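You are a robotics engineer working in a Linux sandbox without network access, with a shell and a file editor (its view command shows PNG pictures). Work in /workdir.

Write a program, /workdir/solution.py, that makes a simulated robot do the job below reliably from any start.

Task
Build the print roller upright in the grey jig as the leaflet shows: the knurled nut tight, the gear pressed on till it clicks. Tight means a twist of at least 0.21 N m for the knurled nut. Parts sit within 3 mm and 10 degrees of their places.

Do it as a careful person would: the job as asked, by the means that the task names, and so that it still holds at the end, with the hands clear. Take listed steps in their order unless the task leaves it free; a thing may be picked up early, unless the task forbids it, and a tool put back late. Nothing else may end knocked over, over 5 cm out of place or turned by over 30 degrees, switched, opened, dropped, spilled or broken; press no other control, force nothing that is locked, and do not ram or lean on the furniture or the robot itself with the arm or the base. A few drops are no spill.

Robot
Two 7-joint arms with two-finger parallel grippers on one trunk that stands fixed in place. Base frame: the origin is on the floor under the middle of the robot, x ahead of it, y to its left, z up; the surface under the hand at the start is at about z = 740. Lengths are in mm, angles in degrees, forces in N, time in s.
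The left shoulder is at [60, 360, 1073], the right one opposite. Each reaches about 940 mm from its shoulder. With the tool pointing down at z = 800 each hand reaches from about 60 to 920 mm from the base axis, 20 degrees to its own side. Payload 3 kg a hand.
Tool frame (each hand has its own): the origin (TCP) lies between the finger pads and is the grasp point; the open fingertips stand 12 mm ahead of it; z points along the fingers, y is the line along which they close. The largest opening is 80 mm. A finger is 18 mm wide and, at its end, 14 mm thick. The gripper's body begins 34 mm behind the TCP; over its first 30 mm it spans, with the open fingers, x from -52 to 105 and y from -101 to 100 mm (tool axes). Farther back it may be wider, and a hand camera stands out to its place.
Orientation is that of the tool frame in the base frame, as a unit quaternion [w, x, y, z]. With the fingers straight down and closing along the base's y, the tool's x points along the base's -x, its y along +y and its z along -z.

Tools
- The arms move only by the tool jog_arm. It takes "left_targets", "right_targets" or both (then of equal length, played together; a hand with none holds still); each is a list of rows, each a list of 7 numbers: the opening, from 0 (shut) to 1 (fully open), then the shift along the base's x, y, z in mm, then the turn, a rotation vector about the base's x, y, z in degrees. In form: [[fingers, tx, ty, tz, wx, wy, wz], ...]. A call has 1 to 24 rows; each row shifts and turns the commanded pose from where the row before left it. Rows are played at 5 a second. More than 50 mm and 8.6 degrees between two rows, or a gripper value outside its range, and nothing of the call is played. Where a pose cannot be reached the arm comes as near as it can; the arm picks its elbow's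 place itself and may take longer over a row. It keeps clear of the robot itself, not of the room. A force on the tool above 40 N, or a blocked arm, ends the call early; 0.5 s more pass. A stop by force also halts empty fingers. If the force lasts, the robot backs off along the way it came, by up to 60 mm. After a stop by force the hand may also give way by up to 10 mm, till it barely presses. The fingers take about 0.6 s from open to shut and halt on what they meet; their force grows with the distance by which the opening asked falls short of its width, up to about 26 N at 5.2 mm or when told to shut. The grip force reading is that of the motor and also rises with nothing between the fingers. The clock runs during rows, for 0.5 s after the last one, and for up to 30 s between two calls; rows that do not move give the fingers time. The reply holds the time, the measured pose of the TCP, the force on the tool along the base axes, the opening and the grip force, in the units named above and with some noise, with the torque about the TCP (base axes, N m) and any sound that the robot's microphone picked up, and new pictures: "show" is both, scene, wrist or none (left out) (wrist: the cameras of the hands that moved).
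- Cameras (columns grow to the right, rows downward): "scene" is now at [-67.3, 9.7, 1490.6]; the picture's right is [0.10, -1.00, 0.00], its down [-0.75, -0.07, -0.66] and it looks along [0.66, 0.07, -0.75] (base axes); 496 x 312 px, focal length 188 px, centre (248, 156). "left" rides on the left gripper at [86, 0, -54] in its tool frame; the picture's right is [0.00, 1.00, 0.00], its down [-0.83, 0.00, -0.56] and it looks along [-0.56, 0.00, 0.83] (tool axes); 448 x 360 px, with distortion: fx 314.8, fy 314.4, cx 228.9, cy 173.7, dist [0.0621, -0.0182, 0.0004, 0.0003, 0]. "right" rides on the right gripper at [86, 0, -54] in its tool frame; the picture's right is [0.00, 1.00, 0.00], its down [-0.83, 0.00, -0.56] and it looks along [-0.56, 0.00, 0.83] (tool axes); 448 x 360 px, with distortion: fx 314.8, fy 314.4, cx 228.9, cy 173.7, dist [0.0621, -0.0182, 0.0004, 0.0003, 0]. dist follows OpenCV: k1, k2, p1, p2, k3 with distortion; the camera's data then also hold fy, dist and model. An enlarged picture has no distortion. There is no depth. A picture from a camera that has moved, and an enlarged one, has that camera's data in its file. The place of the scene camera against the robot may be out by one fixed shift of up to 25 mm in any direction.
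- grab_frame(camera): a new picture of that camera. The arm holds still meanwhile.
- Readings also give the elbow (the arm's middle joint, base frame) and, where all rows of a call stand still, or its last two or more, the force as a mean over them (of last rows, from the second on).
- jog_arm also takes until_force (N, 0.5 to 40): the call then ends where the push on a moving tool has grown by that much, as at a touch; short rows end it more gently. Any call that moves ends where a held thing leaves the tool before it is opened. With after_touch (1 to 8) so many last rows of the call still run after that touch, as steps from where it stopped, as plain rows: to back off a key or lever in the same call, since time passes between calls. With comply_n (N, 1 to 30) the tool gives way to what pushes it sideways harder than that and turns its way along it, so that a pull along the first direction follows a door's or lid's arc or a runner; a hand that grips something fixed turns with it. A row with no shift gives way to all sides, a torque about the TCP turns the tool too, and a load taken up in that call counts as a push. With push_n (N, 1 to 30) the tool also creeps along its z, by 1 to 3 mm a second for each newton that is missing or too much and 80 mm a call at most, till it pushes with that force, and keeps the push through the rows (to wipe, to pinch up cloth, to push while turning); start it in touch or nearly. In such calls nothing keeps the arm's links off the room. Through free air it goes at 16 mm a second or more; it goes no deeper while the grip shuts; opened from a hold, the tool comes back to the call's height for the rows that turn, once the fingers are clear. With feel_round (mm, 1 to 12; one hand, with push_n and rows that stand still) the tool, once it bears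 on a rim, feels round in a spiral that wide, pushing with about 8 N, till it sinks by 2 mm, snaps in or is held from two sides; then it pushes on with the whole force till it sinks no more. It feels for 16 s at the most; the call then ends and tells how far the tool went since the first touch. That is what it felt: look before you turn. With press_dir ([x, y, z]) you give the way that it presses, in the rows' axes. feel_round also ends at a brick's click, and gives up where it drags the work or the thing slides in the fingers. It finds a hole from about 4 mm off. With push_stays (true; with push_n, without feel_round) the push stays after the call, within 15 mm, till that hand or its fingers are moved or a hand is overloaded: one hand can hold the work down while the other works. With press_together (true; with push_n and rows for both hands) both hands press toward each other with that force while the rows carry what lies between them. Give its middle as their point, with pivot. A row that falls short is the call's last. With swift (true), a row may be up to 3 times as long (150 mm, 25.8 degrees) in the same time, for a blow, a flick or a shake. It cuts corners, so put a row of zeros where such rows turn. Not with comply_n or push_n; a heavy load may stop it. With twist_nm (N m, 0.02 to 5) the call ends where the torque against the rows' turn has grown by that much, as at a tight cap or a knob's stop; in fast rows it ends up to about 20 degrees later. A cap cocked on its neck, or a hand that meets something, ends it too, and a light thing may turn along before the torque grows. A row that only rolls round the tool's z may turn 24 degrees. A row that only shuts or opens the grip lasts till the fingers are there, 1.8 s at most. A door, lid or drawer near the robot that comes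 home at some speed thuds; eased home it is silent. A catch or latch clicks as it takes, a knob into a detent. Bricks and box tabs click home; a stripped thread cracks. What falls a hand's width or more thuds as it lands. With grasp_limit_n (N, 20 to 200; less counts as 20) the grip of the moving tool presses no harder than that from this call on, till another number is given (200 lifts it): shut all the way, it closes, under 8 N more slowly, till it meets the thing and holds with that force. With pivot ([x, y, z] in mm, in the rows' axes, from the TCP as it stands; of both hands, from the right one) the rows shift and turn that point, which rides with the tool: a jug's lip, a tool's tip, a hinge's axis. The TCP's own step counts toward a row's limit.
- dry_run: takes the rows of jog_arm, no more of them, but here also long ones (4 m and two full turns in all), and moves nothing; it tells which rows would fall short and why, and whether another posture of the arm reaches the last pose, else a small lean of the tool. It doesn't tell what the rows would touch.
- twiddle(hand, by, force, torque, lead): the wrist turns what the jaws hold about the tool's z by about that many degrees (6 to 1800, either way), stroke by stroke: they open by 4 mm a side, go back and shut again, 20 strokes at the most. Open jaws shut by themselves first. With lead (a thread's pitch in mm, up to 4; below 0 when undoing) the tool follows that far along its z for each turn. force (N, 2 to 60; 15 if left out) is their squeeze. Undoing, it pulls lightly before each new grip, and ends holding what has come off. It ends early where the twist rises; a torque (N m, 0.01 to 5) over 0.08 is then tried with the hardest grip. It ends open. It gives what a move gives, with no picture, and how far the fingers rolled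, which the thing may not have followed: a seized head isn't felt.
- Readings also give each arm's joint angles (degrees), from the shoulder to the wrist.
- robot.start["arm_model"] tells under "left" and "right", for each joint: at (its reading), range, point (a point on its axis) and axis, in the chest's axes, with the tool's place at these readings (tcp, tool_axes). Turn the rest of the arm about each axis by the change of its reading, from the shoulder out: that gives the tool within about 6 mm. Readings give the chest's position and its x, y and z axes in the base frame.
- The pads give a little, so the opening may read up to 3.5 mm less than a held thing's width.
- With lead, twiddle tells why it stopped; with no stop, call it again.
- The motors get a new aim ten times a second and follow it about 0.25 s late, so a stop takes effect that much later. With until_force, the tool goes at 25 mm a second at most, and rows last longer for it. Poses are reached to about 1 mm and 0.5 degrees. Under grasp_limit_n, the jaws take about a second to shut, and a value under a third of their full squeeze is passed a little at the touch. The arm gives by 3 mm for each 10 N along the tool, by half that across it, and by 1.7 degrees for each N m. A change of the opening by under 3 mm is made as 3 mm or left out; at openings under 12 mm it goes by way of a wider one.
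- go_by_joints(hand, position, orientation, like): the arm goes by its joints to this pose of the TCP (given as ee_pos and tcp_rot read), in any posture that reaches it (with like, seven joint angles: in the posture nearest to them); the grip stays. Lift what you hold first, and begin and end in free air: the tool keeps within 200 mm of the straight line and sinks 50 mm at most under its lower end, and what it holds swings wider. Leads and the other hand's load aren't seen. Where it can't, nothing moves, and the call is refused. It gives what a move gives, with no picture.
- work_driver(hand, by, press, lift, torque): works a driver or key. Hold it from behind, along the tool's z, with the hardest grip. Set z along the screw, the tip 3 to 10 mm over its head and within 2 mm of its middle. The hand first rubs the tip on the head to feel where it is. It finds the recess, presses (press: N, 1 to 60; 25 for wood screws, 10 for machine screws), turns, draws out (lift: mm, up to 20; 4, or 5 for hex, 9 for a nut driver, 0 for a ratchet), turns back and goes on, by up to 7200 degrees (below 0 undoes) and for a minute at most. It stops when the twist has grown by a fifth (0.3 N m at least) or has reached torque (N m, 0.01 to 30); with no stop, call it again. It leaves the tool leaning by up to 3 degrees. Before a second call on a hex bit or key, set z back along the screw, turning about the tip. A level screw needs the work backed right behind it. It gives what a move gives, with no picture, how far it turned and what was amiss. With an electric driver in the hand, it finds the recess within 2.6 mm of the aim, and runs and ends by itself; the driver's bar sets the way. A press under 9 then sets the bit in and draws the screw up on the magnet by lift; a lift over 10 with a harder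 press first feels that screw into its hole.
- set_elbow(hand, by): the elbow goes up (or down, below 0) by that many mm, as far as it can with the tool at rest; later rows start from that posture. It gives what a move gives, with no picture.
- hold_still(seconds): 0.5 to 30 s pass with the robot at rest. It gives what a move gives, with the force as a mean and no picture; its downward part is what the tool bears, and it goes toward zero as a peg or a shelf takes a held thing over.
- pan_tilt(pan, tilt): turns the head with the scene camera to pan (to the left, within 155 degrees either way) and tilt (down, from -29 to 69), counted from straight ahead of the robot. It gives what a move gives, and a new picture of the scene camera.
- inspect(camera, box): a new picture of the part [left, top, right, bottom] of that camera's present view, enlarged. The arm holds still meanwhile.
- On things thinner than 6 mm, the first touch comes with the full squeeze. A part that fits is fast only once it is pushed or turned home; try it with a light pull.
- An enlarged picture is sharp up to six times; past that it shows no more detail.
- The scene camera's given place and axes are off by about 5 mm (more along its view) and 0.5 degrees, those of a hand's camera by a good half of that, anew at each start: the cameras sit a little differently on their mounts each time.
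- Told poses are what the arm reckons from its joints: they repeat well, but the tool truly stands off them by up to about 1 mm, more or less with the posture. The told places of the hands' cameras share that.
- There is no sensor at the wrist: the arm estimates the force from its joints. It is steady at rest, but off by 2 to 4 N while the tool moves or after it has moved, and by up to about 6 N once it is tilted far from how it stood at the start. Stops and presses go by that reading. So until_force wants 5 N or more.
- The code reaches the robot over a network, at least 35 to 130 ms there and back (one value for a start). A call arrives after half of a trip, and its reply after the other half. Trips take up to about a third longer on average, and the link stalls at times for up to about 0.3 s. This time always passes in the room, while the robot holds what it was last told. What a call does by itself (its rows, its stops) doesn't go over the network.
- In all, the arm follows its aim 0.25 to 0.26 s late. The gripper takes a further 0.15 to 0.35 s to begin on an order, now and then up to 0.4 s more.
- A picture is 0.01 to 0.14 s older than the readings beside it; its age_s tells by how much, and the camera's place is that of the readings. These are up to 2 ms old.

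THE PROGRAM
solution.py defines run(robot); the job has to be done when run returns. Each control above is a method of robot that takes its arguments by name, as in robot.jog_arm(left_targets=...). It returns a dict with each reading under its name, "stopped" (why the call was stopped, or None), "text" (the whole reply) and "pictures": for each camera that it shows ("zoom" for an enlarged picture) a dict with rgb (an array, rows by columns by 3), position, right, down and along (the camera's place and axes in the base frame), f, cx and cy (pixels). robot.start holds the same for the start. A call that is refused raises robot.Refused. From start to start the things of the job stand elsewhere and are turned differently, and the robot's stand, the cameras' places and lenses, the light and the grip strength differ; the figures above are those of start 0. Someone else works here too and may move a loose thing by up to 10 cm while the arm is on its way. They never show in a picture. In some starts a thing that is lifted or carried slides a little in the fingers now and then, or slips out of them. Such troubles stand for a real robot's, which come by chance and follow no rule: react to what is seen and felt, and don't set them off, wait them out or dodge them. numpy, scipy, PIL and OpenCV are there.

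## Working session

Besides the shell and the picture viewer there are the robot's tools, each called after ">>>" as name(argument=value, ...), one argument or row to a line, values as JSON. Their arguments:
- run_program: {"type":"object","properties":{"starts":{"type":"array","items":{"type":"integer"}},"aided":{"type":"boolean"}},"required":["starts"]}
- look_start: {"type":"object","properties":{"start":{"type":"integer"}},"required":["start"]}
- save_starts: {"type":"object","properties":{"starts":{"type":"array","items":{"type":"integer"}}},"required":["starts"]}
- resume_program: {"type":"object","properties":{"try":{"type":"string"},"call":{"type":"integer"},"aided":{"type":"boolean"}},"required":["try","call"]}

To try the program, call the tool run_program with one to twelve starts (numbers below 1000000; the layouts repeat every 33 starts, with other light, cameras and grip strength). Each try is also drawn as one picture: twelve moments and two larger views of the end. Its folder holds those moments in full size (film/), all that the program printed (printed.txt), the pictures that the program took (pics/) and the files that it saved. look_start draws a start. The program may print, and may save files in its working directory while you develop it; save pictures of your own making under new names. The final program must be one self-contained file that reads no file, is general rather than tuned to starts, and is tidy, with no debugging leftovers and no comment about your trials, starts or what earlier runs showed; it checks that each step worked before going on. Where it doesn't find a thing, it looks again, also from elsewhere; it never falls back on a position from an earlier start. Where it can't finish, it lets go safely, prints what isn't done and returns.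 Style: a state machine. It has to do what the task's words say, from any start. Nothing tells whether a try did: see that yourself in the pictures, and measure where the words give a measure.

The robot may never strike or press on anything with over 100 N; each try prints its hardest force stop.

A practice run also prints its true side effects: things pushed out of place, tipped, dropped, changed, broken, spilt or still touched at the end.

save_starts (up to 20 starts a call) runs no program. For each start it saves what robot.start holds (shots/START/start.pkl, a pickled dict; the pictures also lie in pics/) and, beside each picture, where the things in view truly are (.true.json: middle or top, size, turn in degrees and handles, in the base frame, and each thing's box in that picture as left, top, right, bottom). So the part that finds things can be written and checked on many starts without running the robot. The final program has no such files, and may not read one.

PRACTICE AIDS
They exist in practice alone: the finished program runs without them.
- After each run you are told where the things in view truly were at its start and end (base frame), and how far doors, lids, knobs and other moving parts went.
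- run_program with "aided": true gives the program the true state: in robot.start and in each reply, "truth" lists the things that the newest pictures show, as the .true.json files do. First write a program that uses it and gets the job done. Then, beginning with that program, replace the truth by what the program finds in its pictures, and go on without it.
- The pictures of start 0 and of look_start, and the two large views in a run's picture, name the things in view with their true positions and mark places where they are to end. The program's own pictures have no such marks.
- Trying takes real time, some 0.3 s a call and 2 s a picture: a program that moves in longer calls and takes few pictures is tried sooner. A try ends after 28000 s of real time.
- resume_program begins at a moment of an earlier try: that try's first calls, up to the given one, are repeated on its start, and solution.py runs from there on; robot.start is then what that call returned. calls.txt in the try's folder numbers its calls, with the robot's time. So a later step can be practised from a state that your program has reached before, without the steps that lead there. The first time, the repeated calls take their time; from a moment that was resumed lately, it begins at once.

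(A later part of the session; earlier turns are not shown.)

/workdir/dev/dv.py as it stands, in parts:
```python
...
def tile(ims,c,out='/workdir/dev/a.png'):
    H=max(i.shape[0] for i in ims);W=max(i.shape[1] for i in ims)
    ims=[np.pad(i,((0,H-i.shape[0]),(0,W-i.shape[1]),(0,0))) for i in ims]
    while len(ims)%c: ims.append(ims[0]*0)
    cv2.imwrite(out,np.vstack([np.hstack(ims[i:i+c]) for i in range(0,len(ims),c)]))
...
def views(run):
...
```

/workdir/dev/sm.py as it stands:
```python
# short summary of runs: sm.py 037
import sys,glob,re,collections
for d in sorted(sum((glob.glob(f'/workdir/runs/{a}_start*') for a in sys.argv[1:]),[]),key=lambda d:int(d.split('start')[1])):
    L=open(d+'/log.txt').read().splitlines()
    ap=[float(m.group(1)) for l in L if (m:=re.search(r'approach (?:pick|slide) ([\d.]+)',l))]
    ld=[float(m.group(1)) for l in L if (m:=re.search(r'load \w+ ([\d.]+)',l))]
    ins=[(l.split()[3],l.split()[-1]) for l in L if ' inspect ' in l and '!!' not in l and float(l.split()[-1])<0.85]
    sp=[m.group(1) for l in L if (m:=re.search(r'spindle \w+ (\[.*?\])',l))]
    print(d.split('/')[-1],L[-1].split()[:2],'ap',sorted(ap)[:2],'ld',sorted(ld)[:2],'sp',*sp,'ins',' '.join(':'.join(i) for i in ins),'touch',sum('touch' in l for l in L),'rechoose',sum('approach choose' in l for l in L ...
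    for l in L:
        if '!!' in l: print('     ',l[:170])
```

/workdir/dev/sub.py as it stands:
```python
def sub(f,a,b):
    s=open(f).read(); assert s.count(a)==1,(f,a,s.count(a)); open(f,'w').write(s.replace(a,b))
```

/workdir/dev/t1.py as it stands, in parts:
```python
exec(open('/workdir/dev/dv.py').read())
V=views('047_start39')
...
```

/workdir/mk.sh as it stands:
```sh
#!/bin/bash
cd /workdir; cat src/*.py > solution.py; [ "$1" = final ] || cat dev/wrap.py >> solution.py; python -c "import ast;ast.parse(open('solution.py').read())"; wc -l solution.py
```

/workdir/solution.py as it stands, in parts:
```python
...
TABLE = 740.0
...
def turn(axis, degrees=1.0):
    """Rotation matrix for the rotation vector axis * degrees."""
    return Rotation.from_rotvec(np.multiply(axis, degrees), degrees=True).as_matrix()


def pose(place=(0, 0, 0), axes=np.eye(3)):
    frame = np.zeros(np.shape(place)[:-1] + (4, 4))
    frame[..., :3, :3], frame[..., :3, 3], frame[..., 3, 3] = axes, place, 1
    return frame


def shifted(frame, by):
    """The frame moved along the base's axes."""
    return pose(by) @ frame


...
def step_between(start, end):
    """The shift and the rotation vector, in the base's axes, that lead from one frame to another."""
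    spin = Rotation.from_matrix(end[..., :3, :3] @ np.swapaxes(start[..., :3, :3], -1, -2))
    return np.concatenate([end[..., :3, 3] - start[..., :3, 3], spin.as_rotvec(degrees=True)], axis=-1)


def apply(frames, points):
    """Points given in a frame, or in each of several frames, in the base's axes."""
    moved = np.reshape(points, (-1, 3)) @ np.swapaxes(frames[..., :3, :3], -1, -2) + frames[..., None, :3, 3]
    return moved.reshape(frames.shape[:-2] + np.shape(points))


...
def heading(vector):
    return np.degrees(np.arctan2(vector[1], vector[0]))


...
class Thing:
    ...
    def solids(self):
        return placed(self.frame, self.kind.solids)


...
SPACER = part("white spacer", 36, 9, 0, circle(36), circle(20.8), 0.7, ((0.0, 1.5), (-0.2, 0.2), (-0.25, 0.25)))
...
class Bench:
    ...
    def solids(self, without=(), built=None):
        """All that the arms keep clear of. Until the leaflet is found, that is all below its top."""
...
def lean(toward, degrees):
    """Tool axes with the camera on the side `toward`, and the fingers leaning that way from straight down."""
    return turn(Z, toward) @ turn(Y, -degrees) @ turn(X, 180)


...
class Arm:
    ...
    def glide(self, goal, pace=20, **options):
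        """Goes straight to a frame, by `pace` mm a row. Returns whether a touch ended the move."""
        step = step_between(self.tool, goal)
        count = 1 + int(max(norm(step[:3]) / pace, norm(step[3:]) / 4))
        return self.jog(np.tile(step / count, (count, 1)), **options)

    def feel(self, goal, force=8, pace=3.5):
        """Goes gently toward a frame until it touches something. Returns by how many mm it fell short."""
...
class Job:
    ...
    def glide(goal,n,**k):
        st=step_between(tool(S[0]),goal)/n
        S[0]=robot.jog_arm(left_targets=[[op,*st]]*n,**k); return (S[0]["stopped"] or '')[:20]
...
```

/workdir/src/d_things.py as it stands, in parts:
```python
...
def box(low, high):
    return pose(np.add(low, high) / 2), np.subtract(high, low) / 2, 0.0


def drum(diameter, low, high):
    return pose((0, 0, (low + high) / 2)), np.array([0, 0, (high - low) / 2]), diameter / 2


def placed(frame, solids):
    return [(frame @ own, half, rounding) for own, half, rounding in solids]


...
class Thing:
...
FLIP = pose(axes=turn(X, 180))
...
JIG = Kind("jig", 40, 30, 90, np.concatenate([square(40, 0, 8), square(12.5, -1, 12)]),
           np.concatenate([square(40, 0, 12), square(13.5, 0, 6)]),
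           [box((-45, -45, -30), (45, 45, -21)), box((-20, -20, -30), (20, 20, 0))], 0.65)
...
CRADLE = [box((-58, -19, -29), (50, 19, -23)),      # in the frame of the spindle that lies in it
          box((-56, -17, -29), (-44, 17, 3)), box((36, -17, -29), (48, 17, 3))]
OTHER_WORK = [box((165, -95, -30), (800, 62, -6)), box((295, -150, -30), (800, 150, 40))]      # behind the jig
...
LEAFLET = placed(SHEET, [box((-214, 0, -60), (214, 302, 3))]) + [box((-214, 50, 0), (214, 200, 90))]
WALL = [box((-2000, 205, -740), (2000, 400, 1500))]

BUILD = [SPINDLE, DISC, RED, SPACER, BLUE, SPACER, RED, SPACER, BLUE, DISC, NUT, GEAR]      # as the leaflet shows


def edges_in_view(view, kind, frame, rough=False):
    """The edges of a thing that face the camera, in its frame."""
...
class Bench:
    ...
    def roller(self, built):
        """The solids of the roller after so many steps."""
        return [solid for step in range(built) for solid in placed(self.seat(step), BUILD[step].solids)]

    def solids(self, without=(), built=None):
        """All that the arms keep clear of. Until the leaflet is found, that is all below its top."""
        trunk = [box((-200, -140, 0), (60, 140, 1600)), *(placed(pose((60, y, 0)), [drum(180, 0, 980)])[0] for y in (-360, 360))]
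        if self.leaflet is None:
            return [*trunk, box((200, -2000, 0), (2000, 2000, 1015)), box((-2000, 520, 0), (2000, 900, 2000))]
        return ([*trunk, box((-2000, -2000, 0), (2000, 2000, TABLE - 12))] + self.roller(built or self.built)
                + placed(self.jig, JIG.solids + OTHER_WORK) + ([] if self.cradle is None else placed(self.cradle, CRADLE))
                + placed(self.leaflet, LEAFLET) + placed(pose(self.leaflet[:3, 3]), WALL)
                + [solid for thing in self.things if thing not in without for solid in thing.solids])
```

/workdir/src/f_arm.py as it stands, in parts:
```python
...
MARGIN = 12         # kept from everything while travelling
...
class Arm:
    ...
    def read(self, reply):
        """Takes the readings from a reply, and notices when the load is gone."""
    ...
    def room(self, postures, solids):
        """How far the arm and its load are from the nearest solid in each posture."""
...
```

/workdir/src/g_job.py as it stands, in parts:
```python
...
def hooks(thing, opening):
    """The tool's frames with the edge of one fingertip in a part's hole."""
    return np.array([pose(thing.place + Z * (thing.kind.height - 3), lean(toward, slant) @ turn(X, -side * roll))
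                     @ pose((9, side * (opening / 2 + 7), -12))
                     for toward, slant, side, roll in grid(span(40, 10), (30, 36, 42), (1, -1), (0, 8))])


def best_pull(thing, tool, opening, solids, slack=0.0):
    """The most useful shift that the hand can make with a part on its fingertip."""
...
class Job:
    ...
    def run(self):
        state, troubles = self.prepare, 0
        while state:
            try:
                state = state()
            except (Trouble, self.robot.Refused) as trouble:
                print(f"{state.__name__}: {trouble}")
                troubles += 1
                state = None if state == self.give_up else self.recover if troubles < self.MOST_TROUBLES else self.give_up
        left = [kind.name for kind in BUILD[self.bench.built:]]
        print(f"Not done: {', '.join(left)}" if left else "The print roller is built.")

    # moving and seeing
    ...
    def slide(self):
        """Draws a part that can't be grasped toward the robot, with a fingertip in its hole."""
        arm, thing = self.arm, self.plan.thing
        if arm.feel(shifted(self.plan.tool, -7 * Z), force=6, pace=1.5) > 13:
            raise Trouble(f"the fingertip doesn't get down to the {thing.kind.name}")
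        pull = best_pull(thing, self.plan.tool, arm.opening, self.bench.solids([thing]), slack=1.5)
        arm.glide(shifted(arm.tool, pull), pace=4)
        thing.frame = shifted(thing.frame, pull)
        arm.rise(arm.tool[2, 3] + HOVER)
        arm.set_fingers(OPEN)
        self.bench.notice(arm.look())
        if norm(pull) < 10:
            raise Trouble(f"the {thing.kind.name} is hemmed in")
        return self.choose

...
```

```bash
cd /workdir; cat > dev/e1.py <<'E'
import sys; sys.path.insert(0,'/workdir/dev')
from sub import sub
g='/workdir/src/g_job.py'
sub(g,'''    """The tool's frames with the edge of one fingertip in a part's hole."""
    return np.array([pose(thing.place + Z * (thing.kind.height - 3), lean(toward, slant) @ turn(X, -side * roll))
                     @ pose((9, side * (opening / 2 + 7), -12))
''','''    """The tool's frames with the edge of one fingertip in a part's hole, not so deep that it wedges there."""
    tip = thing.place + Z * (thing.kind.height - (3.5 if thing.kind is SPACER else 2))
    return np.array([pose(tip, lean(toward, slant) @ turn(X, -side * roll)) @ pose((9, side * (opening / 2 + 7), -12))
''')
sub(g,'''        arm, thing = self.arm, self.plan.thing
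        if arm.feel(shifted(self.plan.tool, -7 * Z), force=6, pace=1.5) > 13:
''','''        arm, thing, tool = self.arm, self.plan.thing, self.plan.tool
        if arm.feel(tool, force=6, pace=1.5) > 6:
''')
sub(g,'''best_pull(thing, self.plan.tool, arm.opening, self.bench.solids([thing]), slack=1.5)
        arm.glide(shifted(arm.tool, pull), pace=4)''','''best_pull(thing, tool, arm.opening, self.bench.solids([thing]), slack=1.5)
        arm.glide(shifted(tool, pull), pace=4)''')
E
cat dev/sub.py; python dev/e1.py; ./mk.sh final; awk 'length>120{print FILENAME":"FNR": "length": "$0}' src/*.py; python -m pyflakes solution.py 2>&1 | head; cat src/b_view.py; sed -n 276,290p src/g_job.py
```

```text
def sub(f,a,b):
    s=open(f).read(); assert s.count(a)==1,(f,a,s.count(a)); open(f,'w').write(s.replace(a,b))
1409 solution.py
src/d_things.py:229: 122:     return Thing(thing.kind, frame if frame[:3, 2] @ upward > -0.2 else frame @ FLIP, thing.read) if share > 0.6 else None
src/d_things.py:311: 129:         trunk = [box((-200, -140, 0), (60, 140, 1600)), *(placed(pose((60, y, 0)), [drum(180, 0, 980)])[0] for y in (-360, 360))]
src/d_things.py:315: 122:                 + placed(self.jig, JIG.solids + OTHER_WORK) + ([] if self.cradle is None else placed(self.cradle, CRADLE))
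src/f_arm.py:108: 122:         return [solid for *centre, radius in balls for solid in placed(pose(centre), [drum(2 * radius, -radius, radius)])]
src/f_arm.py:154: 122:             return swing < 180 and dip < 40 and (room > np.linspace(*room[[0, -1]].clip(max=MARGIN), len(room)) - 2).all()
src/g_job.py:138: 122:                 state = None if state == self.give_up else self.recover if troubles < self.MOST_TROUBLES else self.give_up
python3.13: No module named pyflakes


# ---------------------------------------------------------------- outlines and their fit to pictures
# An outline is an array (n, 2, 3) of short edge pieces: a point, and a second one just along the edge.

def line(start, end, count=10):
    start, end = np.array(start, float), np.array(end, float)
    points = start + np.linspace(0.12, 0.88, count)[:, None] * (end - start)
    return np.stack([points, points + 0.1 * unit(end - start)], axis=1)


def polygon(corners, count=10):
    return np.concatenate([line(a, b, count) for a, b in zip(corners, np.roll(corners, -1, axis=0))])


def square(side, height=0.0, count=8):
    return polygon([(x * side / 2, y * side / 2, height) for x, y in ((1, -1), (1, 1), (-1, 1), (-1, -1))], count)


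def circle(diameter, height=0.0, count=48):
    angles = np.linspace(0, 2 * np.pi, count, endpoint=False)[:, None] + [0, 0.002]
    return np.stack([diameter / 2 * np.cos(angles), diameter / 2 * np.sin(angles), 0 * angles + height], axis=-1)


class View:
    """A picture and the frame of its camera (x to the right, y down, z along the view)."""

    def __init__(self, picture, camera, fingers_hide=True):
        self.fingers_hide = fingers_hide
        self.image = cv2.GaussianBlur(np.asarray(picture["rgb"], np.float32), (0, 0), 0.8)
        self.size = np.array(self.image.shape[1::-1])
        self.axes, self.place = camera[:3, :3].T, camera[:3, 3]
        self.focal = np.array([picture["f"], picture.get("fy") or picture["f"]])
        self.centre = np.array([picture["cx"], picture["cy"]]) - 0.5
        self.radial = np.zeros(2) if picture.get("dist") is None else picture["dist"][:2]

    def depth(self, points):
        return np.maximum((points - self.place) @ self.axes[2], 1.0)

    def project(self, points):
        flat = (points - self.place) @ self.axes[:2].T / self.depth(points)[..., None]
        spread = np.minimum((flat ** 2).sum(-1, keepdims=True), 1.5)
        return flat * (1 + self.radial[0] * spread + self.radial[1] * spread ** 2) * self.focal + self.centre

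    def holds(self, pixels):
        """Whether pixels lie in the picture, and not in its lower corners, which the open fingers cover."""
        sight = (pixels - self.centre) / self.focal
        covered = (abs(sight[..., 0]) > 0.36) & (sight[..., 1] > 0.27) & self.fingers_hide
        return ((pixels > 2) & (pixels < self.size - 3)).all(-1) & ~covered

    def shows(self, points):
        return self.holds(self.project(points))

    def sample(self, pixels):
        places = pixels.astype(np.float32).reshape(len(pixels), -1, 2)
        colours = cv2.remap(self.image, places, None, cv2.INTER_CUBIC, borderMode=cv2.BORDER_REPLICATE)
        return colours.reshape(*pixels.shape[:-1], 3).clip(0)

    def colour(self, points):
        return np.median(self.sample(self.project(points)), axis=0)

    def at_height(self, point, height):
        """Where the line of sight through a point has the given height."""
        return self.place + (point - self.place) * (height - self.place[2]) / (point[..., 2:] - self.place[2])

    def crossings(self, outline):
        """Pixels of an outline, the directions across it (to its right) and the pixels per mm there."""
        pixels = self.project(outline)
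        along = unit(pixels[..., 1, :] - pixels[..., 0, :])
        return pixels[..., 0, :], along[..., ::-1] * [-1, 1], self.focal[0] / self.depth(outline[..., 0, :])

    def contrast(self, outline, gap, sign=0):
        """How clearly (up to 1) the colour changes over `gap` mm to each side of an outline's pieces."""
        pixels, across, scale = self.crossings(outline)
        step = across * (gap * scale)[..., None]
        left, right = self.sample(pixels - step), self.sample(pixels + step)
        clarity = np.tanh(6 * colour_step(right - left, sign) / (40 + (left + right).mean(-1)))
        return clarity * self.holds(pixels)

    def nearest_edges(self, outline, reach, sign):
        """For each piece the best edge within `reach` mm: its pixel, its normal per mm, and a weight."""
        pixels, across, scale = self.crossings(outline)
        reach = max(reach * np.median(scale), 2.0)
        offsets = np.arange(-np.ceil(reach) - 1, np.ceil(reach) + 1.1, 0.5)
        rays = pixels[:, None] + across[:, None] * offsets[:, None]
        profile = sum(self.sample(rays + side * across[:, None, ::-1] * [1, -1]) for side in (-1.5, 0, 1.5)) / 3
        slope = colour_step(profile[:, 2:] - profile[:, :-2], sign).clip(0)
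        before, here, after, offsets = slope[:, :-2], slope[:, 1:-1], slope[:, 2:], offsets[2:-2]
        merit = (here >= before) * (here >= after) * np.sqrt(here) * np.exp(-(offsets / reach) ** 2)
        best = np.arange(len(pixels)), merit.argmax(1)
        bend = (before - 2 * here + after)[best] - 1e-6
        offset = offsets[best[1]] + 0.25 * ((before - after)[best] / bend).clip(-1, 1)
        weight = (here[best] / 5).clip(0, 1) * (merit[best] > 0) * self.holds(pixels)
        return pixels + across * offset[:, None], across / scale[:, None], weight


def colour_step(change, sign):
    """Size of a change in colour; with a sign, only the change in brightness in that sense."""
    return sign * change.mean(-1) if sign else np.sqrt((change ** 2).mean(-1))


def search(views, outline, frame, nudges, gap, sign=0):
    """Of the frame's nudged variants, the one that puts an outline on the clearest edges, and its score."""
    frames = nudged(frame, nudges)
    trials = apply(frames, outline)
    scores = sum(view.contrast(trials, gap, sign).mean(1) for view in views)
    return frames[scores.argmax()], scores.max()


def settle(views, outline, frame, spread, reaches=(2, 1.2, 0.7, 0.5), sign=0, slack=0.25):
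    """Nudges a frame, each way by about its `spread` at most, until an outline lies on edges in the views.

    Returns the frame and the share of the outline's visible pieces that lie within `slack` of an edge."""
    nudge = np.zeros(6)
    for reach in reaches:
        placed = apply(nudged(frame, nudge * spread), outline)
        edges = [view.nearest_edges(placed, reach, sign) for view in views]
        weights = np.concatenate([weight for _, _, weight in edges])

        def misses(trial):
            points = apply(nudged(frame, trial * spread), outline[:, 0])
            return np.concatenate([((view.project(points) - pixels) * normals).sum(1)
                                   for view, (pixels, normals, _) in zip(views, edges)])

        nudge = least_squares(lambda trial: np.r_[misses(trial) * weights * 5 / reach, trial],
                              nudge, loss="cauchy", max_nfev=12).x
    pixel = np.concatenate([view.depth(placed[:, 0]) / view.focal[0] for view in views])
    shown = sum(view.shows(placed[:, 0]).sum() for view in views)
    on_edge = (abs(misses(nudge)) < slack + 0.5 * pixel) & (weights > 0.3)
    return nudged(frame, nudge * spread), on_edge.sum() / max(shown, len(outline) / 2)


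class TopView:
    """The directions of the edges in a picture, laid out flat on the table at one cell per mm."""

    def __init__(self, view, reach=360):
        self.view = view
        self.corner = view.at_height(view.place + view.axes[2], TABLE) - [reach, reach, 0]
        cells = np.arange(2 * reach)
        points = (self.corner + grid(cells, cells, [0])).reshape(2 * reach, 2 * reach, 3)
        shade = cv2.GaussianBlur(np.log(view.sample(view.project(points)) + 25), (0, 0), 1.5)
        slope = cv2.Sobel(shade, -1, 0, 1) + 1j * cv2.Sobel(shade, -1, 1, 0)
        strongest = cv2.dilate((abs(slope) ** 2).sum(-1), np.ones((5, 5)))
        edges = (slope ** 2).sum(-1) / (strongest + 0.04) * view.shows(points)
        self.edges = np.float32(edges.real), np.float32(edges.imag)

    def matches(self, outline, least):
        """Scores (up to 1) and shifts along the table with which a level outline lies on edges."""
        eye, height = self.view.place, outline[0, 0, 2]
        cells = np.rint(outline[:, 0, :2] * (eye[2] - TABLE) / (eye[2] - height)).astype(int)
        half = abs(cells).max()
        stencil = np.zeros((2 * half + 1,) * 2, np.complex64)
        np.add.at(stencil, tuple(cells.T + half), -(unit(outline[:, 1] - outline[:, 0]) @ [1, 1j, 0]) ** 2)
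        score = sum(cv2.filter2D(edges, -1, part / len(cells), borderType=cv2.BORDER_CONSTANT)
                    for edges, part in zip(self.edges, (stencil.real, stencil.imag)))
        peaks = np.argwhere((score > least) & (score == cv2.dilate(score, np.ones((25, 25)))))
        return [(score[x, y], self.view.at_height(self.corner + [x, y, 0], height) * [1, 1, 0]) for x, y in peaks]
                    return tools[best]
        raise Trouble(f"there is no free place for the {kind.name}")

    # the states

    def prepare(self):
        for arm in (self.left, self.right):
            arm.rise(HIGH)
        return self.survey

    def survey(self):
        """Looks over the whole table for the jig, the leaflet and the loose things."""
        bench, views = self.bench, []
        for stations in (self.STATIONS, self.MORE_STATIONS):
            views += filter(None, map(self.look_down_at, stations))
```

```bash
cd /workdir; cat > dev/e2.py <<'E'
import sys; sys.path.insert(0,'/workdir/dev')
from sub import sub
d,f,g='/workdir/src/d_things.py','/workdir/src/f_arm.py','/workdir/src/g_job.py'
sub(d,'''    return Thing(thing.kind, frame if frame[:3, 2] @ upward > -0.2 else frame @ FLIP, thing.read) if share > 0.6 else None
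''','''    if frame[:3, 2] @ upward <= -0.2:
        frame = frame @ FLIP
    return Thing(thing.kind, frame, thing.read) if share > 0.6 else None
''')
sub(d,'''        trunk = [box((-200, -140, 0), (60, 140, 1600)), *(placed(pose((60, y, 0)), [drum(180, 0, 980)])[0] for y in (-360, 360))]
        if self.leaflet is None:
            return [*trunk, box((200, -2000, 0), (2000, 2000, 1015)), box((-2000, 520, 0), (2000, 900, 2000))]
        return ([*trunk, box((-2000, -2000, 0), (2000, 2000, TABLE - 12))] + self.roller(built or self.built)
                + placed(self.jig, JIG.solids + OTHER_WORK) + ([] if self.cradle is None else placed(self.cradle, CRADLE))
''','''        if self.leaflet is None:
            return TRUNK + [box((200, -2000, 0), (2000, 2000, 1015)), box((-2000, 520, 0), (2000, 900, 2000))]
        return (TRUNK + TABLE_TOP + self.roller(built or self.built) + placed(self.jig, JIG.solids + OTHER_WORK)
                + ([] if self.cradle is None else placed(self.cradle, CRADLE))
''')
sub(d,'''WALL = [box((-2000, 205, -740), (2000, 400, 1500))]
''','''WALL = [box((-2000, 205, -740), (2000, 400, 1500))]

TABLE_TOP = [box((-2000, -2000, 0), (2000, 2000, TABLE - 12))]
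TRUNK = [box((-200, -140, 0), (60, 140, 1600)),
         *placed(pose((60, -360, 0)), [drum(180, 0, 980)]), *placed(pose((60, 360, 0)), [drum(180, 0, 980)])]
''')
sub(f,'''        return [solid for *centre, radius in balls for solid in placed(pose(centre), [drum(2 * radius, -radius, radius)])]
''','''        return [placed(pose(centre), [drum(2 * radius, -radius, radius)])[0] for *centre, radius in balls]
''')
sub(f,'''            return swing < 180 and dip < 40 and (room > np.linspace(*room[[0, -1]].clip(max=MARGIN), len(room)) - 2).all()
''','''            needed = np.linspace(*room[[0, -1]].clip(max=MARGIN), len(room)) - 2
            return swing < 180 and dip < 40 and (room > needed).all()
''')
sub(g,'''                troubles += 1
                state = None if state == self.give_up else self.recover if troubles < self.MOST_TROUBLES else self.give_up
''','''                troubles += 1
                if state == self.give_up:
                    break
                state = self.recover if troubles < self.MOST_TROUBLES else self.give_up
''')
E
python dev/e2.py; ./mk.sh final; awk 'length>120{print FILENAME":"FNR": "length": "$0}' src/*.py
python - <<'E'
import ast,re,collections
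s=open('/workdir/solution.py').read(); t=ast.parse(s)
names=set()
for n in ast.walk(t):
    if isinstance(n,(ast.FunctionDef,ast.ClassDef)): names.add(n.name)
    if isinstance(n,ast.Name) and isinstance(n.ctx,ast.Store): names.add(n.id)
    if isinstance(n,ast.Attribute) and isinstance(n.ctx,ast.Store): names.add(n.attr)
loads=collections.Counter()
for n in ast.walk(t):
    if isinstance(n,ast.Name) and isinstance(n.ctx,ast.Load): loads[n.id]+=1
    if isinstance(n,ast.Attribute) and isinstance(n.ctx,ast.Load): loads[n.attr]+=1
print('unused',[n for n in names if not loads[n]])
for f in ast.walk(t):
    if isinstance(f,ast.FunctionDef):
        st={n.id for n in ast.walk(f) if isinstance(n,ast.Name) and isinstance(n.ctx,ast.Store)}|{a.arg for a in f.args.args}
        ld={n.id for n in ast.walk(f) if isinstance(n,ast.Name) and isinstance(n.ctx,ast.Load)}
        if st-ld-{'_','self'}: print(f.name,st-ld-{'_','self'})
E
sed -n 255,278p src/g_job.py
```

```text
1417 solution.py
unused ['__init__', '_']
            for other in parts:
                if plan.mark > -np.inf and other is not thing and gaps(other.solids, hand).min() <= 0:
                    yield self.to_move(other)

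    def free_place(self):
        """The tool's frame that sets the held part down, as nearly upright as can be, where it is easy to take."""
        arm, kind, solids = self.arm, self.arm.load.kind, self.bench.solids(built=len(BUILD))
        slant, tilt = landing(arm.load.frame)
        planner, easy = (self.to_move, -4 - tilt / 10) if tilt else (self.to_mount, -4)
        leans = np.array([pose(axes=lean(toward, slant)) for toward in range(0, 360, 15)])
        held = Thing(kind, leans[0] @ arm.load.frame)
        height = max(held.depth - held.place[2] + 1, depth_below(leans[0], opening_for(kind)))
        places = apply(self.bench.jig, grid(range(-390, -110, 25), range(-290, 130, 25), height - JIG.height))
        others = np.array([thing.place for thing in self.bench.things] + [self.bench.jig[:3, 3]])
        space = norm(places[:, None] - others, axis=-1).min(1)
        merit = np.minimum(space, 130) - 0.1 * norm(places - arm.tool[:3, 3], axis=1)
        for place in places[space > 70][np.argsort(-merit[space > 70])]:
            tools = shifted(leans, place)
            marks = arm.rate(tools, opening_for(kind), solids)
            marks -= 0.02 * norm(step_between(arm.tool, tools)[:, 3:], axis=1)
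            for best in np.argsort(-marks)[:8 if tilt else 4]:
                thing = Thing(kind, tools[best] @ arm.load.frame)
                if marks[best] > -np.inf and planner(thing, built=len(BUILD)).mark > easy:
                    return tools[best]
```

```bash
cd /workdir; ./mk.sh
```

```text
1489 solution.py
```

>>> run_program(
  starts=[72,66,52,59],
)

```text
start 72: the program ran to its end; ended at 1012 s after 428 calls; force stops 0; side effects: none; picture: runs/051_start72/film.png
truly, at the start (base frame, mm): square spindle middle [713.0, 320.0, 769.0], turned 0.0 degrees; bearer disc middle [326.0, -29.0, 744.0], turned 166.0 degrees; red print ring middle [519.0, 116.0, 750.0], turned 150.0 degrees; white spacer middle [478.0, 409.0, 744.0], turned 60.0 degrees; blue print ring middle [418.0, 57.0, 750.0], turned -48.0 degrees; white spacer middle [666.0, 36.0, 744.0], turned 1.0 degrees; red print ring middle [943.0, 306.0, 750.0], turned -111.0 degrees; white spacer middle [834.0, 188.0, 744.0], turned -11.0 degrees; blue print ring middle [825.0, 109.0, 750.0], turned 138.0 degrees; bearer disc middle [389.0, 173.0, 744.0], turned -85.0 degrees; knurled nut middle [748.0, 6.0, 746.0], turned 12.0 degrees; black drive gear middle [625.0, 257.0, 745.0], turned 108.0 degrees
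truly, at the end (base frame, mm): square spindle middle [715.0, 185.0, 840.0], turned 1.0 degrees; bearer disc middle [715.0, 185.0, 895.0], turned 88.0 degrees; red print ring middle [715.0, 185.0, 794.0], turned -179.0 degrees; blue print ring middle [715.0, 185.0, 823.0], turned -89.0 degrees; red print ring middle [715.0, 185.0, 852.0], turned -90.0 degrees; blue print ring middle [715.0, 185.0, 881.0], turned 179.0 degrees; bearer disc middle [715.0, 185.0, 780.0], turned -89.0 degrees; knurled nut middle [715.0, 185.0, 905.0], turned -22.0 degrees; black drive gear middle [715.0, 185.0, 921.0], turned 88.0 degrees
approach: the red ring isn't where it was
mount: the white spacer slipped out of the fingers
The print roller is built.

start 66: the program ran to its end; ended at 1153 s after 481 calls; force stops 0; side effects: none; picture: runs/051_start66/film.png
truly, at the start (base frame, mm): square spindle middle [763.0, 270.0, 769.0], turned 0.0 degrees; bearer disc middle [618.0, 109.0, 744.0], turned -75.0 degrees; red print ring middle [591.0, -108.0, 750.0], turned -66.0 degrees; white spacer middle [698.0, 13.0, 744.0], turned -92.0 degrees; blue print ring middle [400.0, 153.0, 750.0], turned 72.0 degrees; white spacer middle [443.0, 328.0, 744.0], turned -161.0 degrees; red print ring middle [658.0, 202.0, 750.0], turned 61.0 degrees; white spacer middle [871.0, 250.0, 744.0], turned -33.0 degrees; blue print ring middle [878.0, 150.0, 750.0], turned -6.0 degrees; bearer disc middle [558.0, 208.0, 744.0], turned 97.0 degrees; knurled nut middle [474.0, 44.0, 746.0], turned 86.0 degrees; black drive gear middle [532.0, 51.0, 745.0], turned -94.0 degrees; leaflet middle [727.0, 413.0, 873.0], turned 1.0 degrees
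truly, at the end (base frame, mm): square spindle middle [765.0, 135.0, 840.0], turned 1.0 degrees; bearer disc middle [765.0, 135.0, 780.0], turned -89.0 degrees; red print ring middle [765.0, 135.0, 794.0], turned 1.0 degrees; blue print ring middle [765.0, 135.0, 823.0], turned 90.0 degrees; red print ring middle [765.0, 135.0, 852.0], turned 90.0 degrees; blue print ring middle [765.0, 134.0, 881.0], turned 0.0 degrees; bearer disc middle [765.0, 134.0, 895.0], turned 180.0 degrees; knurled nut middle [765.0, 135.0, 905.0], turned -70.0 degrees; black drive gear middle [765.0, 135.0, 921.0], turned 16.0 degrees; leaflet middle [727.0, 413.0, 873.0], turned 1.0 degrees
set_aside: the blue ring slipped out of the fingers
mount: the red ring slipped out of the fingers
mount: the red ring slipped out of the fingers
set_aside: the white spacer slipped out of the fingers
mount: the gear slipped out of the fingers
The print roller is built.

start 52: the program ran to its end; ended at 1088 s after 428 calls; force stops 0; side effects: none; picture: runs/051_start52/film.png
truly, at the start (base frame, mm): square spindle middle [813.0, 420.0, 769.0], turned 0.0 degrees; bearer disc middle [626.0, 340.0, 744.0], turned -98.0 degrees; red print ring middle [437.0, 211.0, 750.0], turned 38.0 degrees; white spacer middle [380.0, 324.0, 744.0], turned -114.0 degrees; blue print ring middle [923.0, 196.0, 750.0], turned 99.0 degrees; white spacer middle [541.0, 318.0, 744.0], turned 119.0 degrees; red print ring middle [761.0, 356.0, 750.0], turned -145.0 degrees; white spacer middle [940.0, 371.0, 744.0], turned -34.0 degrees; blue print ring middle [707.0, 271.0, 750.0], turned -172.0 degrees; bearer disc middle [660.0, 178.0, 744.0], turned 20.0 degrees; knurled nut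 middle [724.0, 88.0, 746.0], turned -119.0 degrees; black drive gear middle [535.0, 528.0, 745.0], turned 172.0 degrees
truly, at the end (base frame, mm): square spindle middle [815.0, 285.0, 840.0], turned 1.0 degrees; bearer disc middle [815.0, 285.0, 780.0], turned -89.0 degrees; red print ring middle [815.0, 286.0, 794.0], turned 1.0 degrees; blue print ring middle [815.0, 286.0, 823.0], turned 91.0 degrees; red print ring middle [815.0, 286.0, 852.0], turned 90.0 degrees; blue print ring middle [815.0, 286.0, 881.0], turned 180.0 degrees; bearer disc middle [815.0, 286.0, 895.0], turned -1.0 degrees; knurled nut middle [815.0, 285.0, 905.0], turned 48.0 degrees; black drive gear middle [815.0, 285.0, 921.0], turned 34.0 degrees
approach: the white spacer isn't where it was
The print roller is built.

start 59: the program ran to its end; ended at 981 s after 391 calls; force stops 0; side effects: none; picture: runs/051_start59/film.png
truly, at the start (base frame, mm): square spindle middle [763.0, 270.0, 769.0], turned 0.0 degrees; bearer disc middle [619.0, 62.0, 744.0], turned 9.0 degrees; red print ring middle [502.0, 206.0, 750.0], turned -123.0 degrees; white spacer middle [622.0, -50.0, 744.0], turned 34.0 degrees; blue print ring middle [485.0, -89.0, 750.0], turned -117.0 degrees; white spacer middle [425.0, 307.0, 744.0], turned 134.0 degrees; red print ring middle [816.0, 29.0, 750.0], turned -27.0 degrees; white spacer middle [935.0, 276.0, 744.0], turned 85.0 degrees; blue print ring middle [600.0, 164.0, 750.0], turned 106.0 degrees; bearer disc middle [694.0, 211.0, 744.0], turned 174.0 degrees; knurled nut middle [484.0, 118.0, 746.0], turned -82.0 degrees; black drive gear middle [398.0, 17.0, 745.0], turned 151.0 degrees; leaflet middle [765.0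, 429.0, 873.0], turned 0.0 degrees
truly, at the end (base frame, mm): square spindle middle [765.0, 135.0, 840.0], turned 1.0 degrees; bearer disc middle [765.0, 135.0, 780.0], turned -90.0 degrees; red print ring middle [765.0, 135.0, 852.0], turned -91.0 degrees; blue print ring middle [766.0, 135.0, 881.0], turned -91.0 degrees; red print ring middle [766.0, 135.0, 794.0], turned 0.0 degrees; blue print ring middle [765.0, 135.0, 823.0], turned 90.0 degrees; bearer disc middle [766.0, 135.0, 895.0], turned -1.0 degrees; knurled nut middle [765.0, 135.0, 905.0], turned 79.0 degrees; black drive gear middle [765.0, 135.0, 921.0], turned -38.0 degrees
The print roller is built.
```

```bash
cd /workdir; python dev/sm.py 051; for d in runs/051_*; do echo $d; cat $d/printed.txt; grep -A5 "approach slide" $d/log.txt | cut -c1-170; done
```

```text
051_start52 ['427', '1088s'] ap [0.91, 0.92] ld [0.87, 0.88] sp [0.97, 0.87] ins 1:0.79 touch 1 rechoose 0 tw 7 6 heard ['snap']
      76 236s !! approach the white spacer isn't where it was
      237 562s !! refused go_by_joints it found no way there; nothing moved {'position': array([814.8, 167.8, 966.7]), 'like': array([ 5. , 47.9,  2. , 67. , 42.2, 66.9, 78.3])
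051_start59 ['388', '981s'] ap [0.84, 0.85] ld [0.84, 0.84] sp [0.93, 0.79] ins 1:0.83 touch 1 rechoose 0 tw 7 6 heard ['snap']
      76 193s !! refused go_by_joints it found no way there; nothing moved {'position': array([764.7, 136.1, 967. ]), 'like': array([ 5.1, 37.9,  6.4, 84.3, 43.1, 58.3, 76.5])}
      221 491s !! refused go_by_joints it found no way there; nothing moved {'position': array([764.5, 136.5, 966.4]), 'like': array([ 5.1, 37.9,  6.4, 84.3, 42.8, 58.3, 76.5])
      221 491s !! refused go_by_joints it found no way there; nothing moved {'position': array([837.9, 211.7, 994.1]), 'like': array([  5.8,  40.4,   5.2,  75.8,   6. ,  47.5, 
051_start66 ['478', '1152s'] ap [0.88, 0.89] ld [0.82, 0.83] sp [0.94, 0.78] ins 1:0.81 touch 2 rechoose 0 tw 7 6 heard ['thud', 'thud, thud', 'thud', 'thud', 'snap']
      41 115s !! travel the blue ring slipped out of the fingers
      184 426s !! refused go_by_joints it found no way there; nothing moved {'position': array([765.5, 137.9, 966.9]), 'like': array([ 5.1, 38.1,  6.3, 83.9, 42.3, 58.6, 76.7])
      228 512s !! refused go_by_joints it found no way there; nothing moved {'position': array([ 765.4,  138. , 1046.8]), 'like': array([ 6. , 33.2,  4.4, 80.6, 41. , 65.5, 81.
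      229 514s !! travel the red ring slipped out of the fingers
      246 544s !! travel the red ring slipped out of the fingers
      285 618s !! travel the white spacer slipped out of the fingers
      314 672s !! refused go_by_joints it found no way there; nothing moved {'position': array([765.7, 137.9, 966.4]), 'like': array([ 4.9, 38.4,  6.3, 83.5, 42.6, 59.1, 76.2])
      444 1087s !! travel the gear slipped out of the fingers
051_start72 ['428', '1012s'] ap [0.89, 0.9] ld [0.8, 0.82] sp [0.9, 0.69] ins 1:0.83 touch 1 rechoose 0 tw 7 6 heard ['thud', 'snap']
      81 238s !! approach the red ring isn't where it was
      267 578s !! travel the white spacer slipped out of the fingers
runs/051_start52
approach: the white spacer isn't where it was
The print roller is built.
52 165s   approach slide 1.0 [940.2 370.8 744.5] az0.0 up[ 0.   0.  57.3] 
54 173s     feel 3.4 [933.8 326.7 763.7]
60 184s choose 0 approach ('white spacer', 'left', 'set aside', -6.6, '[898.9 195.1 756.8] az0.0 up[ 26.9  -0.  -50.6]') 13 12.2
61 198s     travel left 2 [898.7 195.4 826.5] [  10   65    1   59  -13   27 -159] [-1  0  2  0 -2  0  1] 0.1
65 204s   approach pick 1.0 [899.  195.3 744.5] az0.0 up[ 0.   0.  57.3] 
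66 207s     feel 0.5 [898.8 195.4 756.4]
runs/051_start59
The print roller is built.
205 451s   approach slide 1.0 [934.3 275.7 744.5] az0.0 up[ 0.   0.  57.3] 
207 458s     feel 0.5 [905.5 241.4 760.3]
212 465s choose 7 approach ('white spacer', 'left', 'mount', -6.6, '[907.2 248.1 757. ] az15.0 up[ 35.6   9.5 -43.9]') 5 5.2
213 477s     travel left 2 [907.4 247.6 826.9] [   8   64   -2   64  -43   18 -119] [ 0  0 -1  0  1  0 -1] 0.2
217 482s   approach pick 1.0 [909.3 248.1 744.5] az0.0 up[ 0.   0.  57.3] 
218 486s     feel 1.0 [907.4 247.  756.2]
runs/051_start66
set_aside: the blue ring slipped out of the fingers
mount: the red ring slipped out of the fingers
mount: the red ring slipped out of the fingers
set_aside: the white spacer slipped out of the fingers
mount: the gear slipped out of the fingers
The print roller is built.
runs/051_start72
approach: the red ring isn't where it was
mount: the white spacer slipped out of the fingers
The print roller is built.
70 210s   approach slide 0.99 [943.4 306.2 750. ] az-21.2 up[ 0.   0.  57.3] 
72 217s     feel 1.6 [912.5 334.9 778.9]
78 228s choose 0 approach ('red ring', 'left', 'set aside', -6.3, '[846.8 280.3 756.4] az-80.0 up[  2.6 -14.6 -55.3]') 12 4.1
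79 237s     travel left 2 [846.3 280.3 826.4] [ 5 62 -4 58 21 58 92] [ 0  0 -1  0  0  0  0] 0.2
81 238s    fallen measure_again red ring 0.14 flat 0.11 [837.6 290.4 755.2] az-29.9 up[ 3.9 -4.5 57. ] 
81 238s !! approach the red ring isn't where it was
```

```bash
cd /workdir; awk '$1>=66 && $1<=125' runs/051_start72/log.txt | grep -v travel | cut -c1-200; echo; awk '$1>=44 && $1<=95' runs/051_start52/log.txt | grep -v travel| cut -c1-200; cat > dev/t1.py <<'E'
exec(open('/workdir/dev/dv.py').read())
ims=[]
for r,a,b in (('051_start72',66,82),('051_start52',48,77)):
  for v in views(r):
    if a<=v.n<=b:
        im=cv2.resize(v.pic['rgb'][:,:,::-1],(448,360)); cv2.putText(im,r[-2:]+' '+str(v.n),(5,20),0,.7,(0,255,0),2); ims.append(im)
tile(ims[:6],3)
E
python dev/t1.py
```

```text
70 210s   approach slide 0.99 [943.4 306.2 750. ] az-21.2 up[ 0.   0.  57.3] 
72 217s     feel 1.6 [912.5 334.9 778.9]
78 228s choose 0 approach ('red ring', 'left', 'set aside', -6.3, '[846.8 280.3 756.4] az-80.0 up[  2.6 -14.6 -55.3]') 12 4.1
81 238s    fallen measure_again red ring 0.14 flat 0.11 [837.6 290.4 755.2] az-29.9 up[ 3.9 -4.5 57. ] 
81 238s !! approach the red ring isn't where it was
83 242s choose 0 seek ('red ring', 'left', 'set aside', -6.3, '[846.8 280.3 756.4] az-80.0 up[  2.6 -14.6 -55.3]') 11 0.0
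102 275s     go_by_joints {'hand': 'left'} {'heard': 'thud'} [399.9, -39.3, 1069.8] [-0.9, -3.2, -1.4] [0.35, 0.08, -0.14]
104 276s choose 0 approach ('spindle', 'left', 'mount', -11.3, '[715.4 318.9 771. ] az-0.4 up[  0.1  12.4 -55.9]') 12 2.4
109 289s   approach pick 0.9 [713.3 320.1 769. ] az-0.1 up[ 0.   0.  57.3] 
110 292s     feel 1.1 [714.1 319.3 770.3]
111 294s     grip 13.8 [-0.8 -0.4  1.3]
118 309s   spindle True [0.9, 0.69] [ 0.5 -0.   1.2] [-3.4 -0.4 -0.7] [712.8 184.6 876.9] az54.4 up[-57.3   0.1   0.1] 
120 314s     feel 1.7 [715.5 185.4 842.2]
125 322s   inspect 1 [716.2 186.7 776.5] az-0.2 up[ 0.   0.  57.3] 0.83
125 322s choose 1 approach ('bearer disc', 'left', 'mount', -0.1, '[392.5 173.6 757. ] az95.5 up[ -3.5  36.7 -43.9]') 11 2.1

44 140s     feel 1.2 [599.9  44.7 759.9]
47 145s choose 0 approach ('white spacer', 'left', 'slide', -17.7, '[933.8 326.2 760.5] az-10.0 up[ 33.2  -5.8 -46.4]') 12 11.1
52 165s   approach slide 1.0 [940.2 370.8 744.5] az0.0 up[ 0.   0.  57.3] 
54 173s     feel 3.4 [933.8 326.7 763.7]
60 184s choose 0 approach ('white spacer', 'left', 'set aside', -6.6, '[898.9 195.1 756.8] az0.0 up[ 26.9  -0.  -50.6]') 13 12.2
65 204s   approach pick 1.0 [899.  195.3 744.5] az0.0 up[ 0.   0.  57.3] 
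66 207s     feel 0.5 [898.8 195.4 756.4]
67 209s     grip 34.8 [-5.3  0.1 10.6]
70 219s     feel 0.4 [474.7  69.6 757.4]
73 224s choose 0 approach ('white spacer', 'left', 'set aside', -6.8, '[914.4 274.2 756.8] az0.0 up[ 26.9  -0.  -50.6]') 13 7.8
76 236s    fallen measure_again white spacer 0.30 flat 0.19 [909.3 269.6 752.4] az-0.1 up[15.6 -8.  54.5] 
76 236s !! approach the white spacer isn't where it was
78 240s choose 0 approach ('spindle', 'left', 'mount', -14.5, '[814.2 418.1 770.9] az0.1 up[ -0.   14.8 -55.3]') 12 2.3
83 251s   approach pick 0.95 [813.2 420.3 769. ] az0.1 up[ 0.   0.  57.3] 
84 254s     feel 1.2 [812.4 419.6 770.1]
85 256s     grip 14.0 [ 0.9 -0.6  1.2]
91 272s   spindle True [0.97, 0.87] [0.2 0.  1.3] [-2.  -0.6 -0.9] [812.  285.2 877.1] az-148.5 up[-57.3  -0.2  -0.2] 
93 277s     feel 1.0 [815.8 285.5 841.8]
```

View /workdir/dev/a.png

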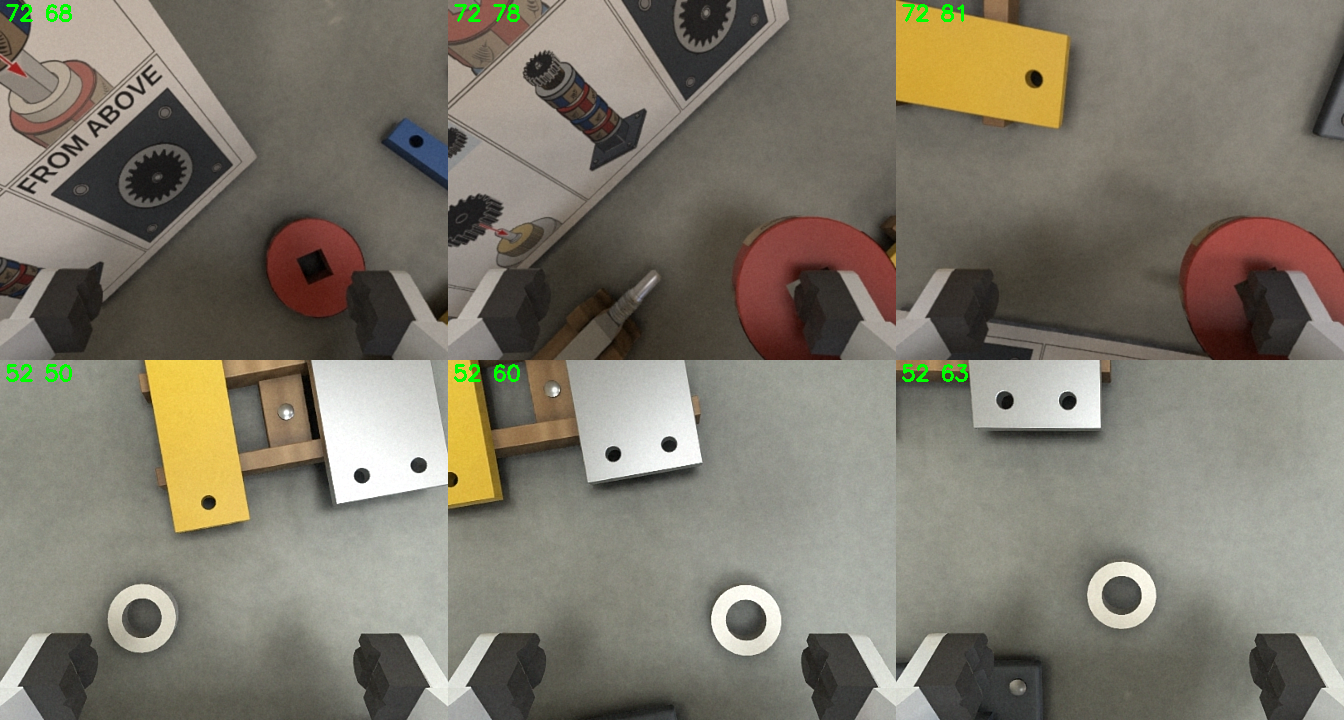

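```bash
cd /workdir; sed -n 70,78p runs/051_start72/calls.txt; sed -n 52,60p runs/051_start52/calls.txt; cat > dev/x_exp.py <<'E'

def run(robot):
    np.set_printoptions(precision=1, suppress=True)
    def tool(r):
        w,*xyz=r["left_tcp_rot"]; return pose(r["left_ee_pos"], Rotation.from_quat([*xyz,w]).as_matrix())
    S=[robot.start]
    op=75/80
    def glide(goal,n,**k):
        st=step_between(tool(S[0]),goal)/n
        S[0]=robot.jog_arm(left_targets=[[op,*st]]*n,**k); return (S[0]["stopped"] or '')[:20]
    def truth():
        t=robot.grab_frame(camera="left")["truth"]
        t=[x for x in t if x["name"].startswith("red print") and x["centre"][0]>700][0]; return t['centre'],t['yaw'],t['tilt']
    T=tool(S[0]); print(T[:3,3],S[0]['left_width'],truth())
    T=shifted(T,-1.4*Z)
    pull=np.array([-96.6,-25.9,0])
    for k in (.25,.5,.75,1):
        glide(shifted(T,pull*k),7); print(S[0]['left_ee_pos'],S[0]['left_contact_force'],truth())
    T=tool(S[0]); tip=apply(T,np.array([-9,op*40+7,12.])); print(tip)
    glide(shifted(T,10*Z),3); print('lift',truth())
    for a in (0,180,45,135,225,315,270):
        if truth()[0][2]<753:
            c=np.array(truth()[0]); T=shifted(T,(c-tip)*[1,1,0]); tip=apply(T,np.array([-9,op*40+7,12.]))
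            glide(shifted(T,10*Z),6); glide(shifted(T,-5*Z),8,until_force=10); glide(shifted(T,10*Z),3); print(' rewedged',truth())
        glide(shifted(T,10*Z),6); glide(T,4)
        axis=turn(Z,heading(T[:,0])+a)@X
        goal=shifted(pose(axes=turn(axis,16 if a in(0,45,315,270,225) else 8))@shifted(T,-tip),tip)
        s=glide(goal,6,until_force=15); f=S[0]['left_contact_force']
        glide(shifted(tool(S[0]),10*Z),3); print(a,s,f,truth())
E
cat src/*.py dev/x_exp.py > solution.py
```

```text
70 209.7 s jog_arm
71 213.2 s jog_arm
72 216.8 s jog_arm
73 220.0 s jog_arm
74 223.1 s jog_arm
75 224.5 s jog_arm
76 226.3 s jog_arm
77 227.5 s hold_still
78 227.6 s grab_frame
52 165.3 s jog_arm
53 169.1 s jog_arm
54 172.7 s jog_arm
55 176.0 s jog_arm
56 179.2 s jog_arm
57 180.7 s jog_arm
58 182.5 s jog_arm
59 183.8 s hold_still
60 183.9 s grab_frame
```

>>> resume_program(
  try="051_start72",
  call=72,
  aided=true,
)

```text
start 72: the program ran to its end; ended at 308 s after 88 calls; force stops 0; side effects: none; picture: runs/052_start72/film.png
truly, at the start (base frame, mm): square spindle middle [713.0, 320.0, 769.0], turned 0.0 degrees; bearer disc middle [326.0, -29.0, 744.0], turned 166.0 degrees; red print ring middle [519.0, 116.0, 750.0], turned 150.0 degrees; white spacer middle [478.0, 409.0, 744.0], turned 60.0 degrees; blue print ring middle [418.0, 57.0, 750.0], turned -48.0 degrees; white spacer middle [666.0, 36.0, 744.0], turned 1.0 degrees; red print ring middle [943.0, 306.0, 750.0], turned -111.0 degrees; white spacer middle [834.0, 188.0, 744.0], turned -11.0 degrees; blue print ring middle [825.0, 109.0, 750.0], turned 138.0 degrees; bearer disc middle [389.0, 173.0, 744.0], turned -85.0 degrees; knurled nut middle [748.0, 6.0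, 746.0], turned 12.0 degrees; black drive gear middle [625.0, 257.0, 745.0], turned 108.0 degrees
truly, at the end (base frame, mm): square spindle middle [712.0, 320.0, 769.0], turned 0.0 degrees; bearer disc middle [326.0, -29.0, 744.0], turned 166.0 degrees; red print ring middle [519.0, 116.0, 750.0], turned 150.0 degrees; white spacer middle [478.0, 409.0, 744.0], turned 60.0 degrees; blue print ring middle [418.0, 57.0, 750.0], turned -48.0 degrees; white spacer middle [666.0, 36.0, 744.0], turned 1.0 degrees; red print ring middle [852.0, 276.0, 750.0], turned -102.0 degrees; white spacer middle [475.0, 270.0, 744.0], turned 62.0 degrees; blue print ring middle [598.0, -81.0, 750.0], turned 138.0 degrees; bearer disc middle [389.0, 173.0, 744.0], turned -85.0 degrees; knurled nut middle [748.0, 6.0, 746.0], turned 12.0 degrees; black drive gear middle [625.0, 257.0, 745.0], turned 108.0 degrees; leaflet middle [759.0, 475.0, 873.0], turned -2.0 degrees; feed table middle [937.0, 133.0, 757.0], turned 0.0 degrees; tall white bearing middle [1037.0, 156.0, 759.0], turned -1.0 degrees; paste pan middle [1192.0, 305.0, 758.0], turned 2.0 degrees
[912.5 334.9 778.7] 74.8 ([944.0, 306.0, 750.0], -111.0, 0)
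[888.1, 328.7, 776.9] [1.3, 0.0, -0.5] ([920.0, 300.0, 750.0], -109.0, 0)
[863.7, 321.4, 776.9] [2.5, -1.2, -3.5] ([896.0, 292.0, 750.0], -108.0, 0)
[840.2, 316.0, 777.3] [0.6, -1.0, -2.5] ([873.0, 287.0, 750.0], -107.0, 0)
[815.9, 309.2, 777.3] [1.8, -1.1, -0.8] ([849.0, 281.0, 750.0], -106.0, 0)
[847.4 280.1 758.3]
lift ([849.0, 281.0, 750.0], -106.0, 0)
 rewedged ([850.0, 280.0, 750.0], -105.0, 0)
0  [-0.7, -2.1, 1.2] ([851.0, 279.0, 750.0], -105.0, 0)
 rewedged ([850.0, 279.0, 750.0], -105.0, 0)
180  [1.3, -0.8, 4.7] ([849.0, 279.0, 750.0], -105.0, 0)
 rewedged ([850.0, 279.0, 750.0], -105.0, 0)
45  [-0.7, -3.0, 2.6] ([851.0, 278.0, 750.0], -104.0, 0)
 rewedged ([853.0, 278.0, 750.0], -104.0, 0)
135  [-0.8, -0.4, -3.5] ([852.0, 279.0, 750.0], -103.0, 0)
 rewedged ([853.0, 279.0, 750.0], -102.0, 0)
225  [2.3, -0.3, 11.6] ([852.0, 278.0, 750.0], -102.0, 0)
 rewedged ([853.0, 278.0, 750.0], -102.0, 0)
315  [2.7, -3.1, -2.3] ([853.0, 276.0, 750.0], -102.0, 0)
 rewedged ([853.0, 277.0, 750.0], -102.0, 0)
270  [1.5, -0.3, -0.7] ([852.0, 276.0, 750.0], -102.0, 0)
```

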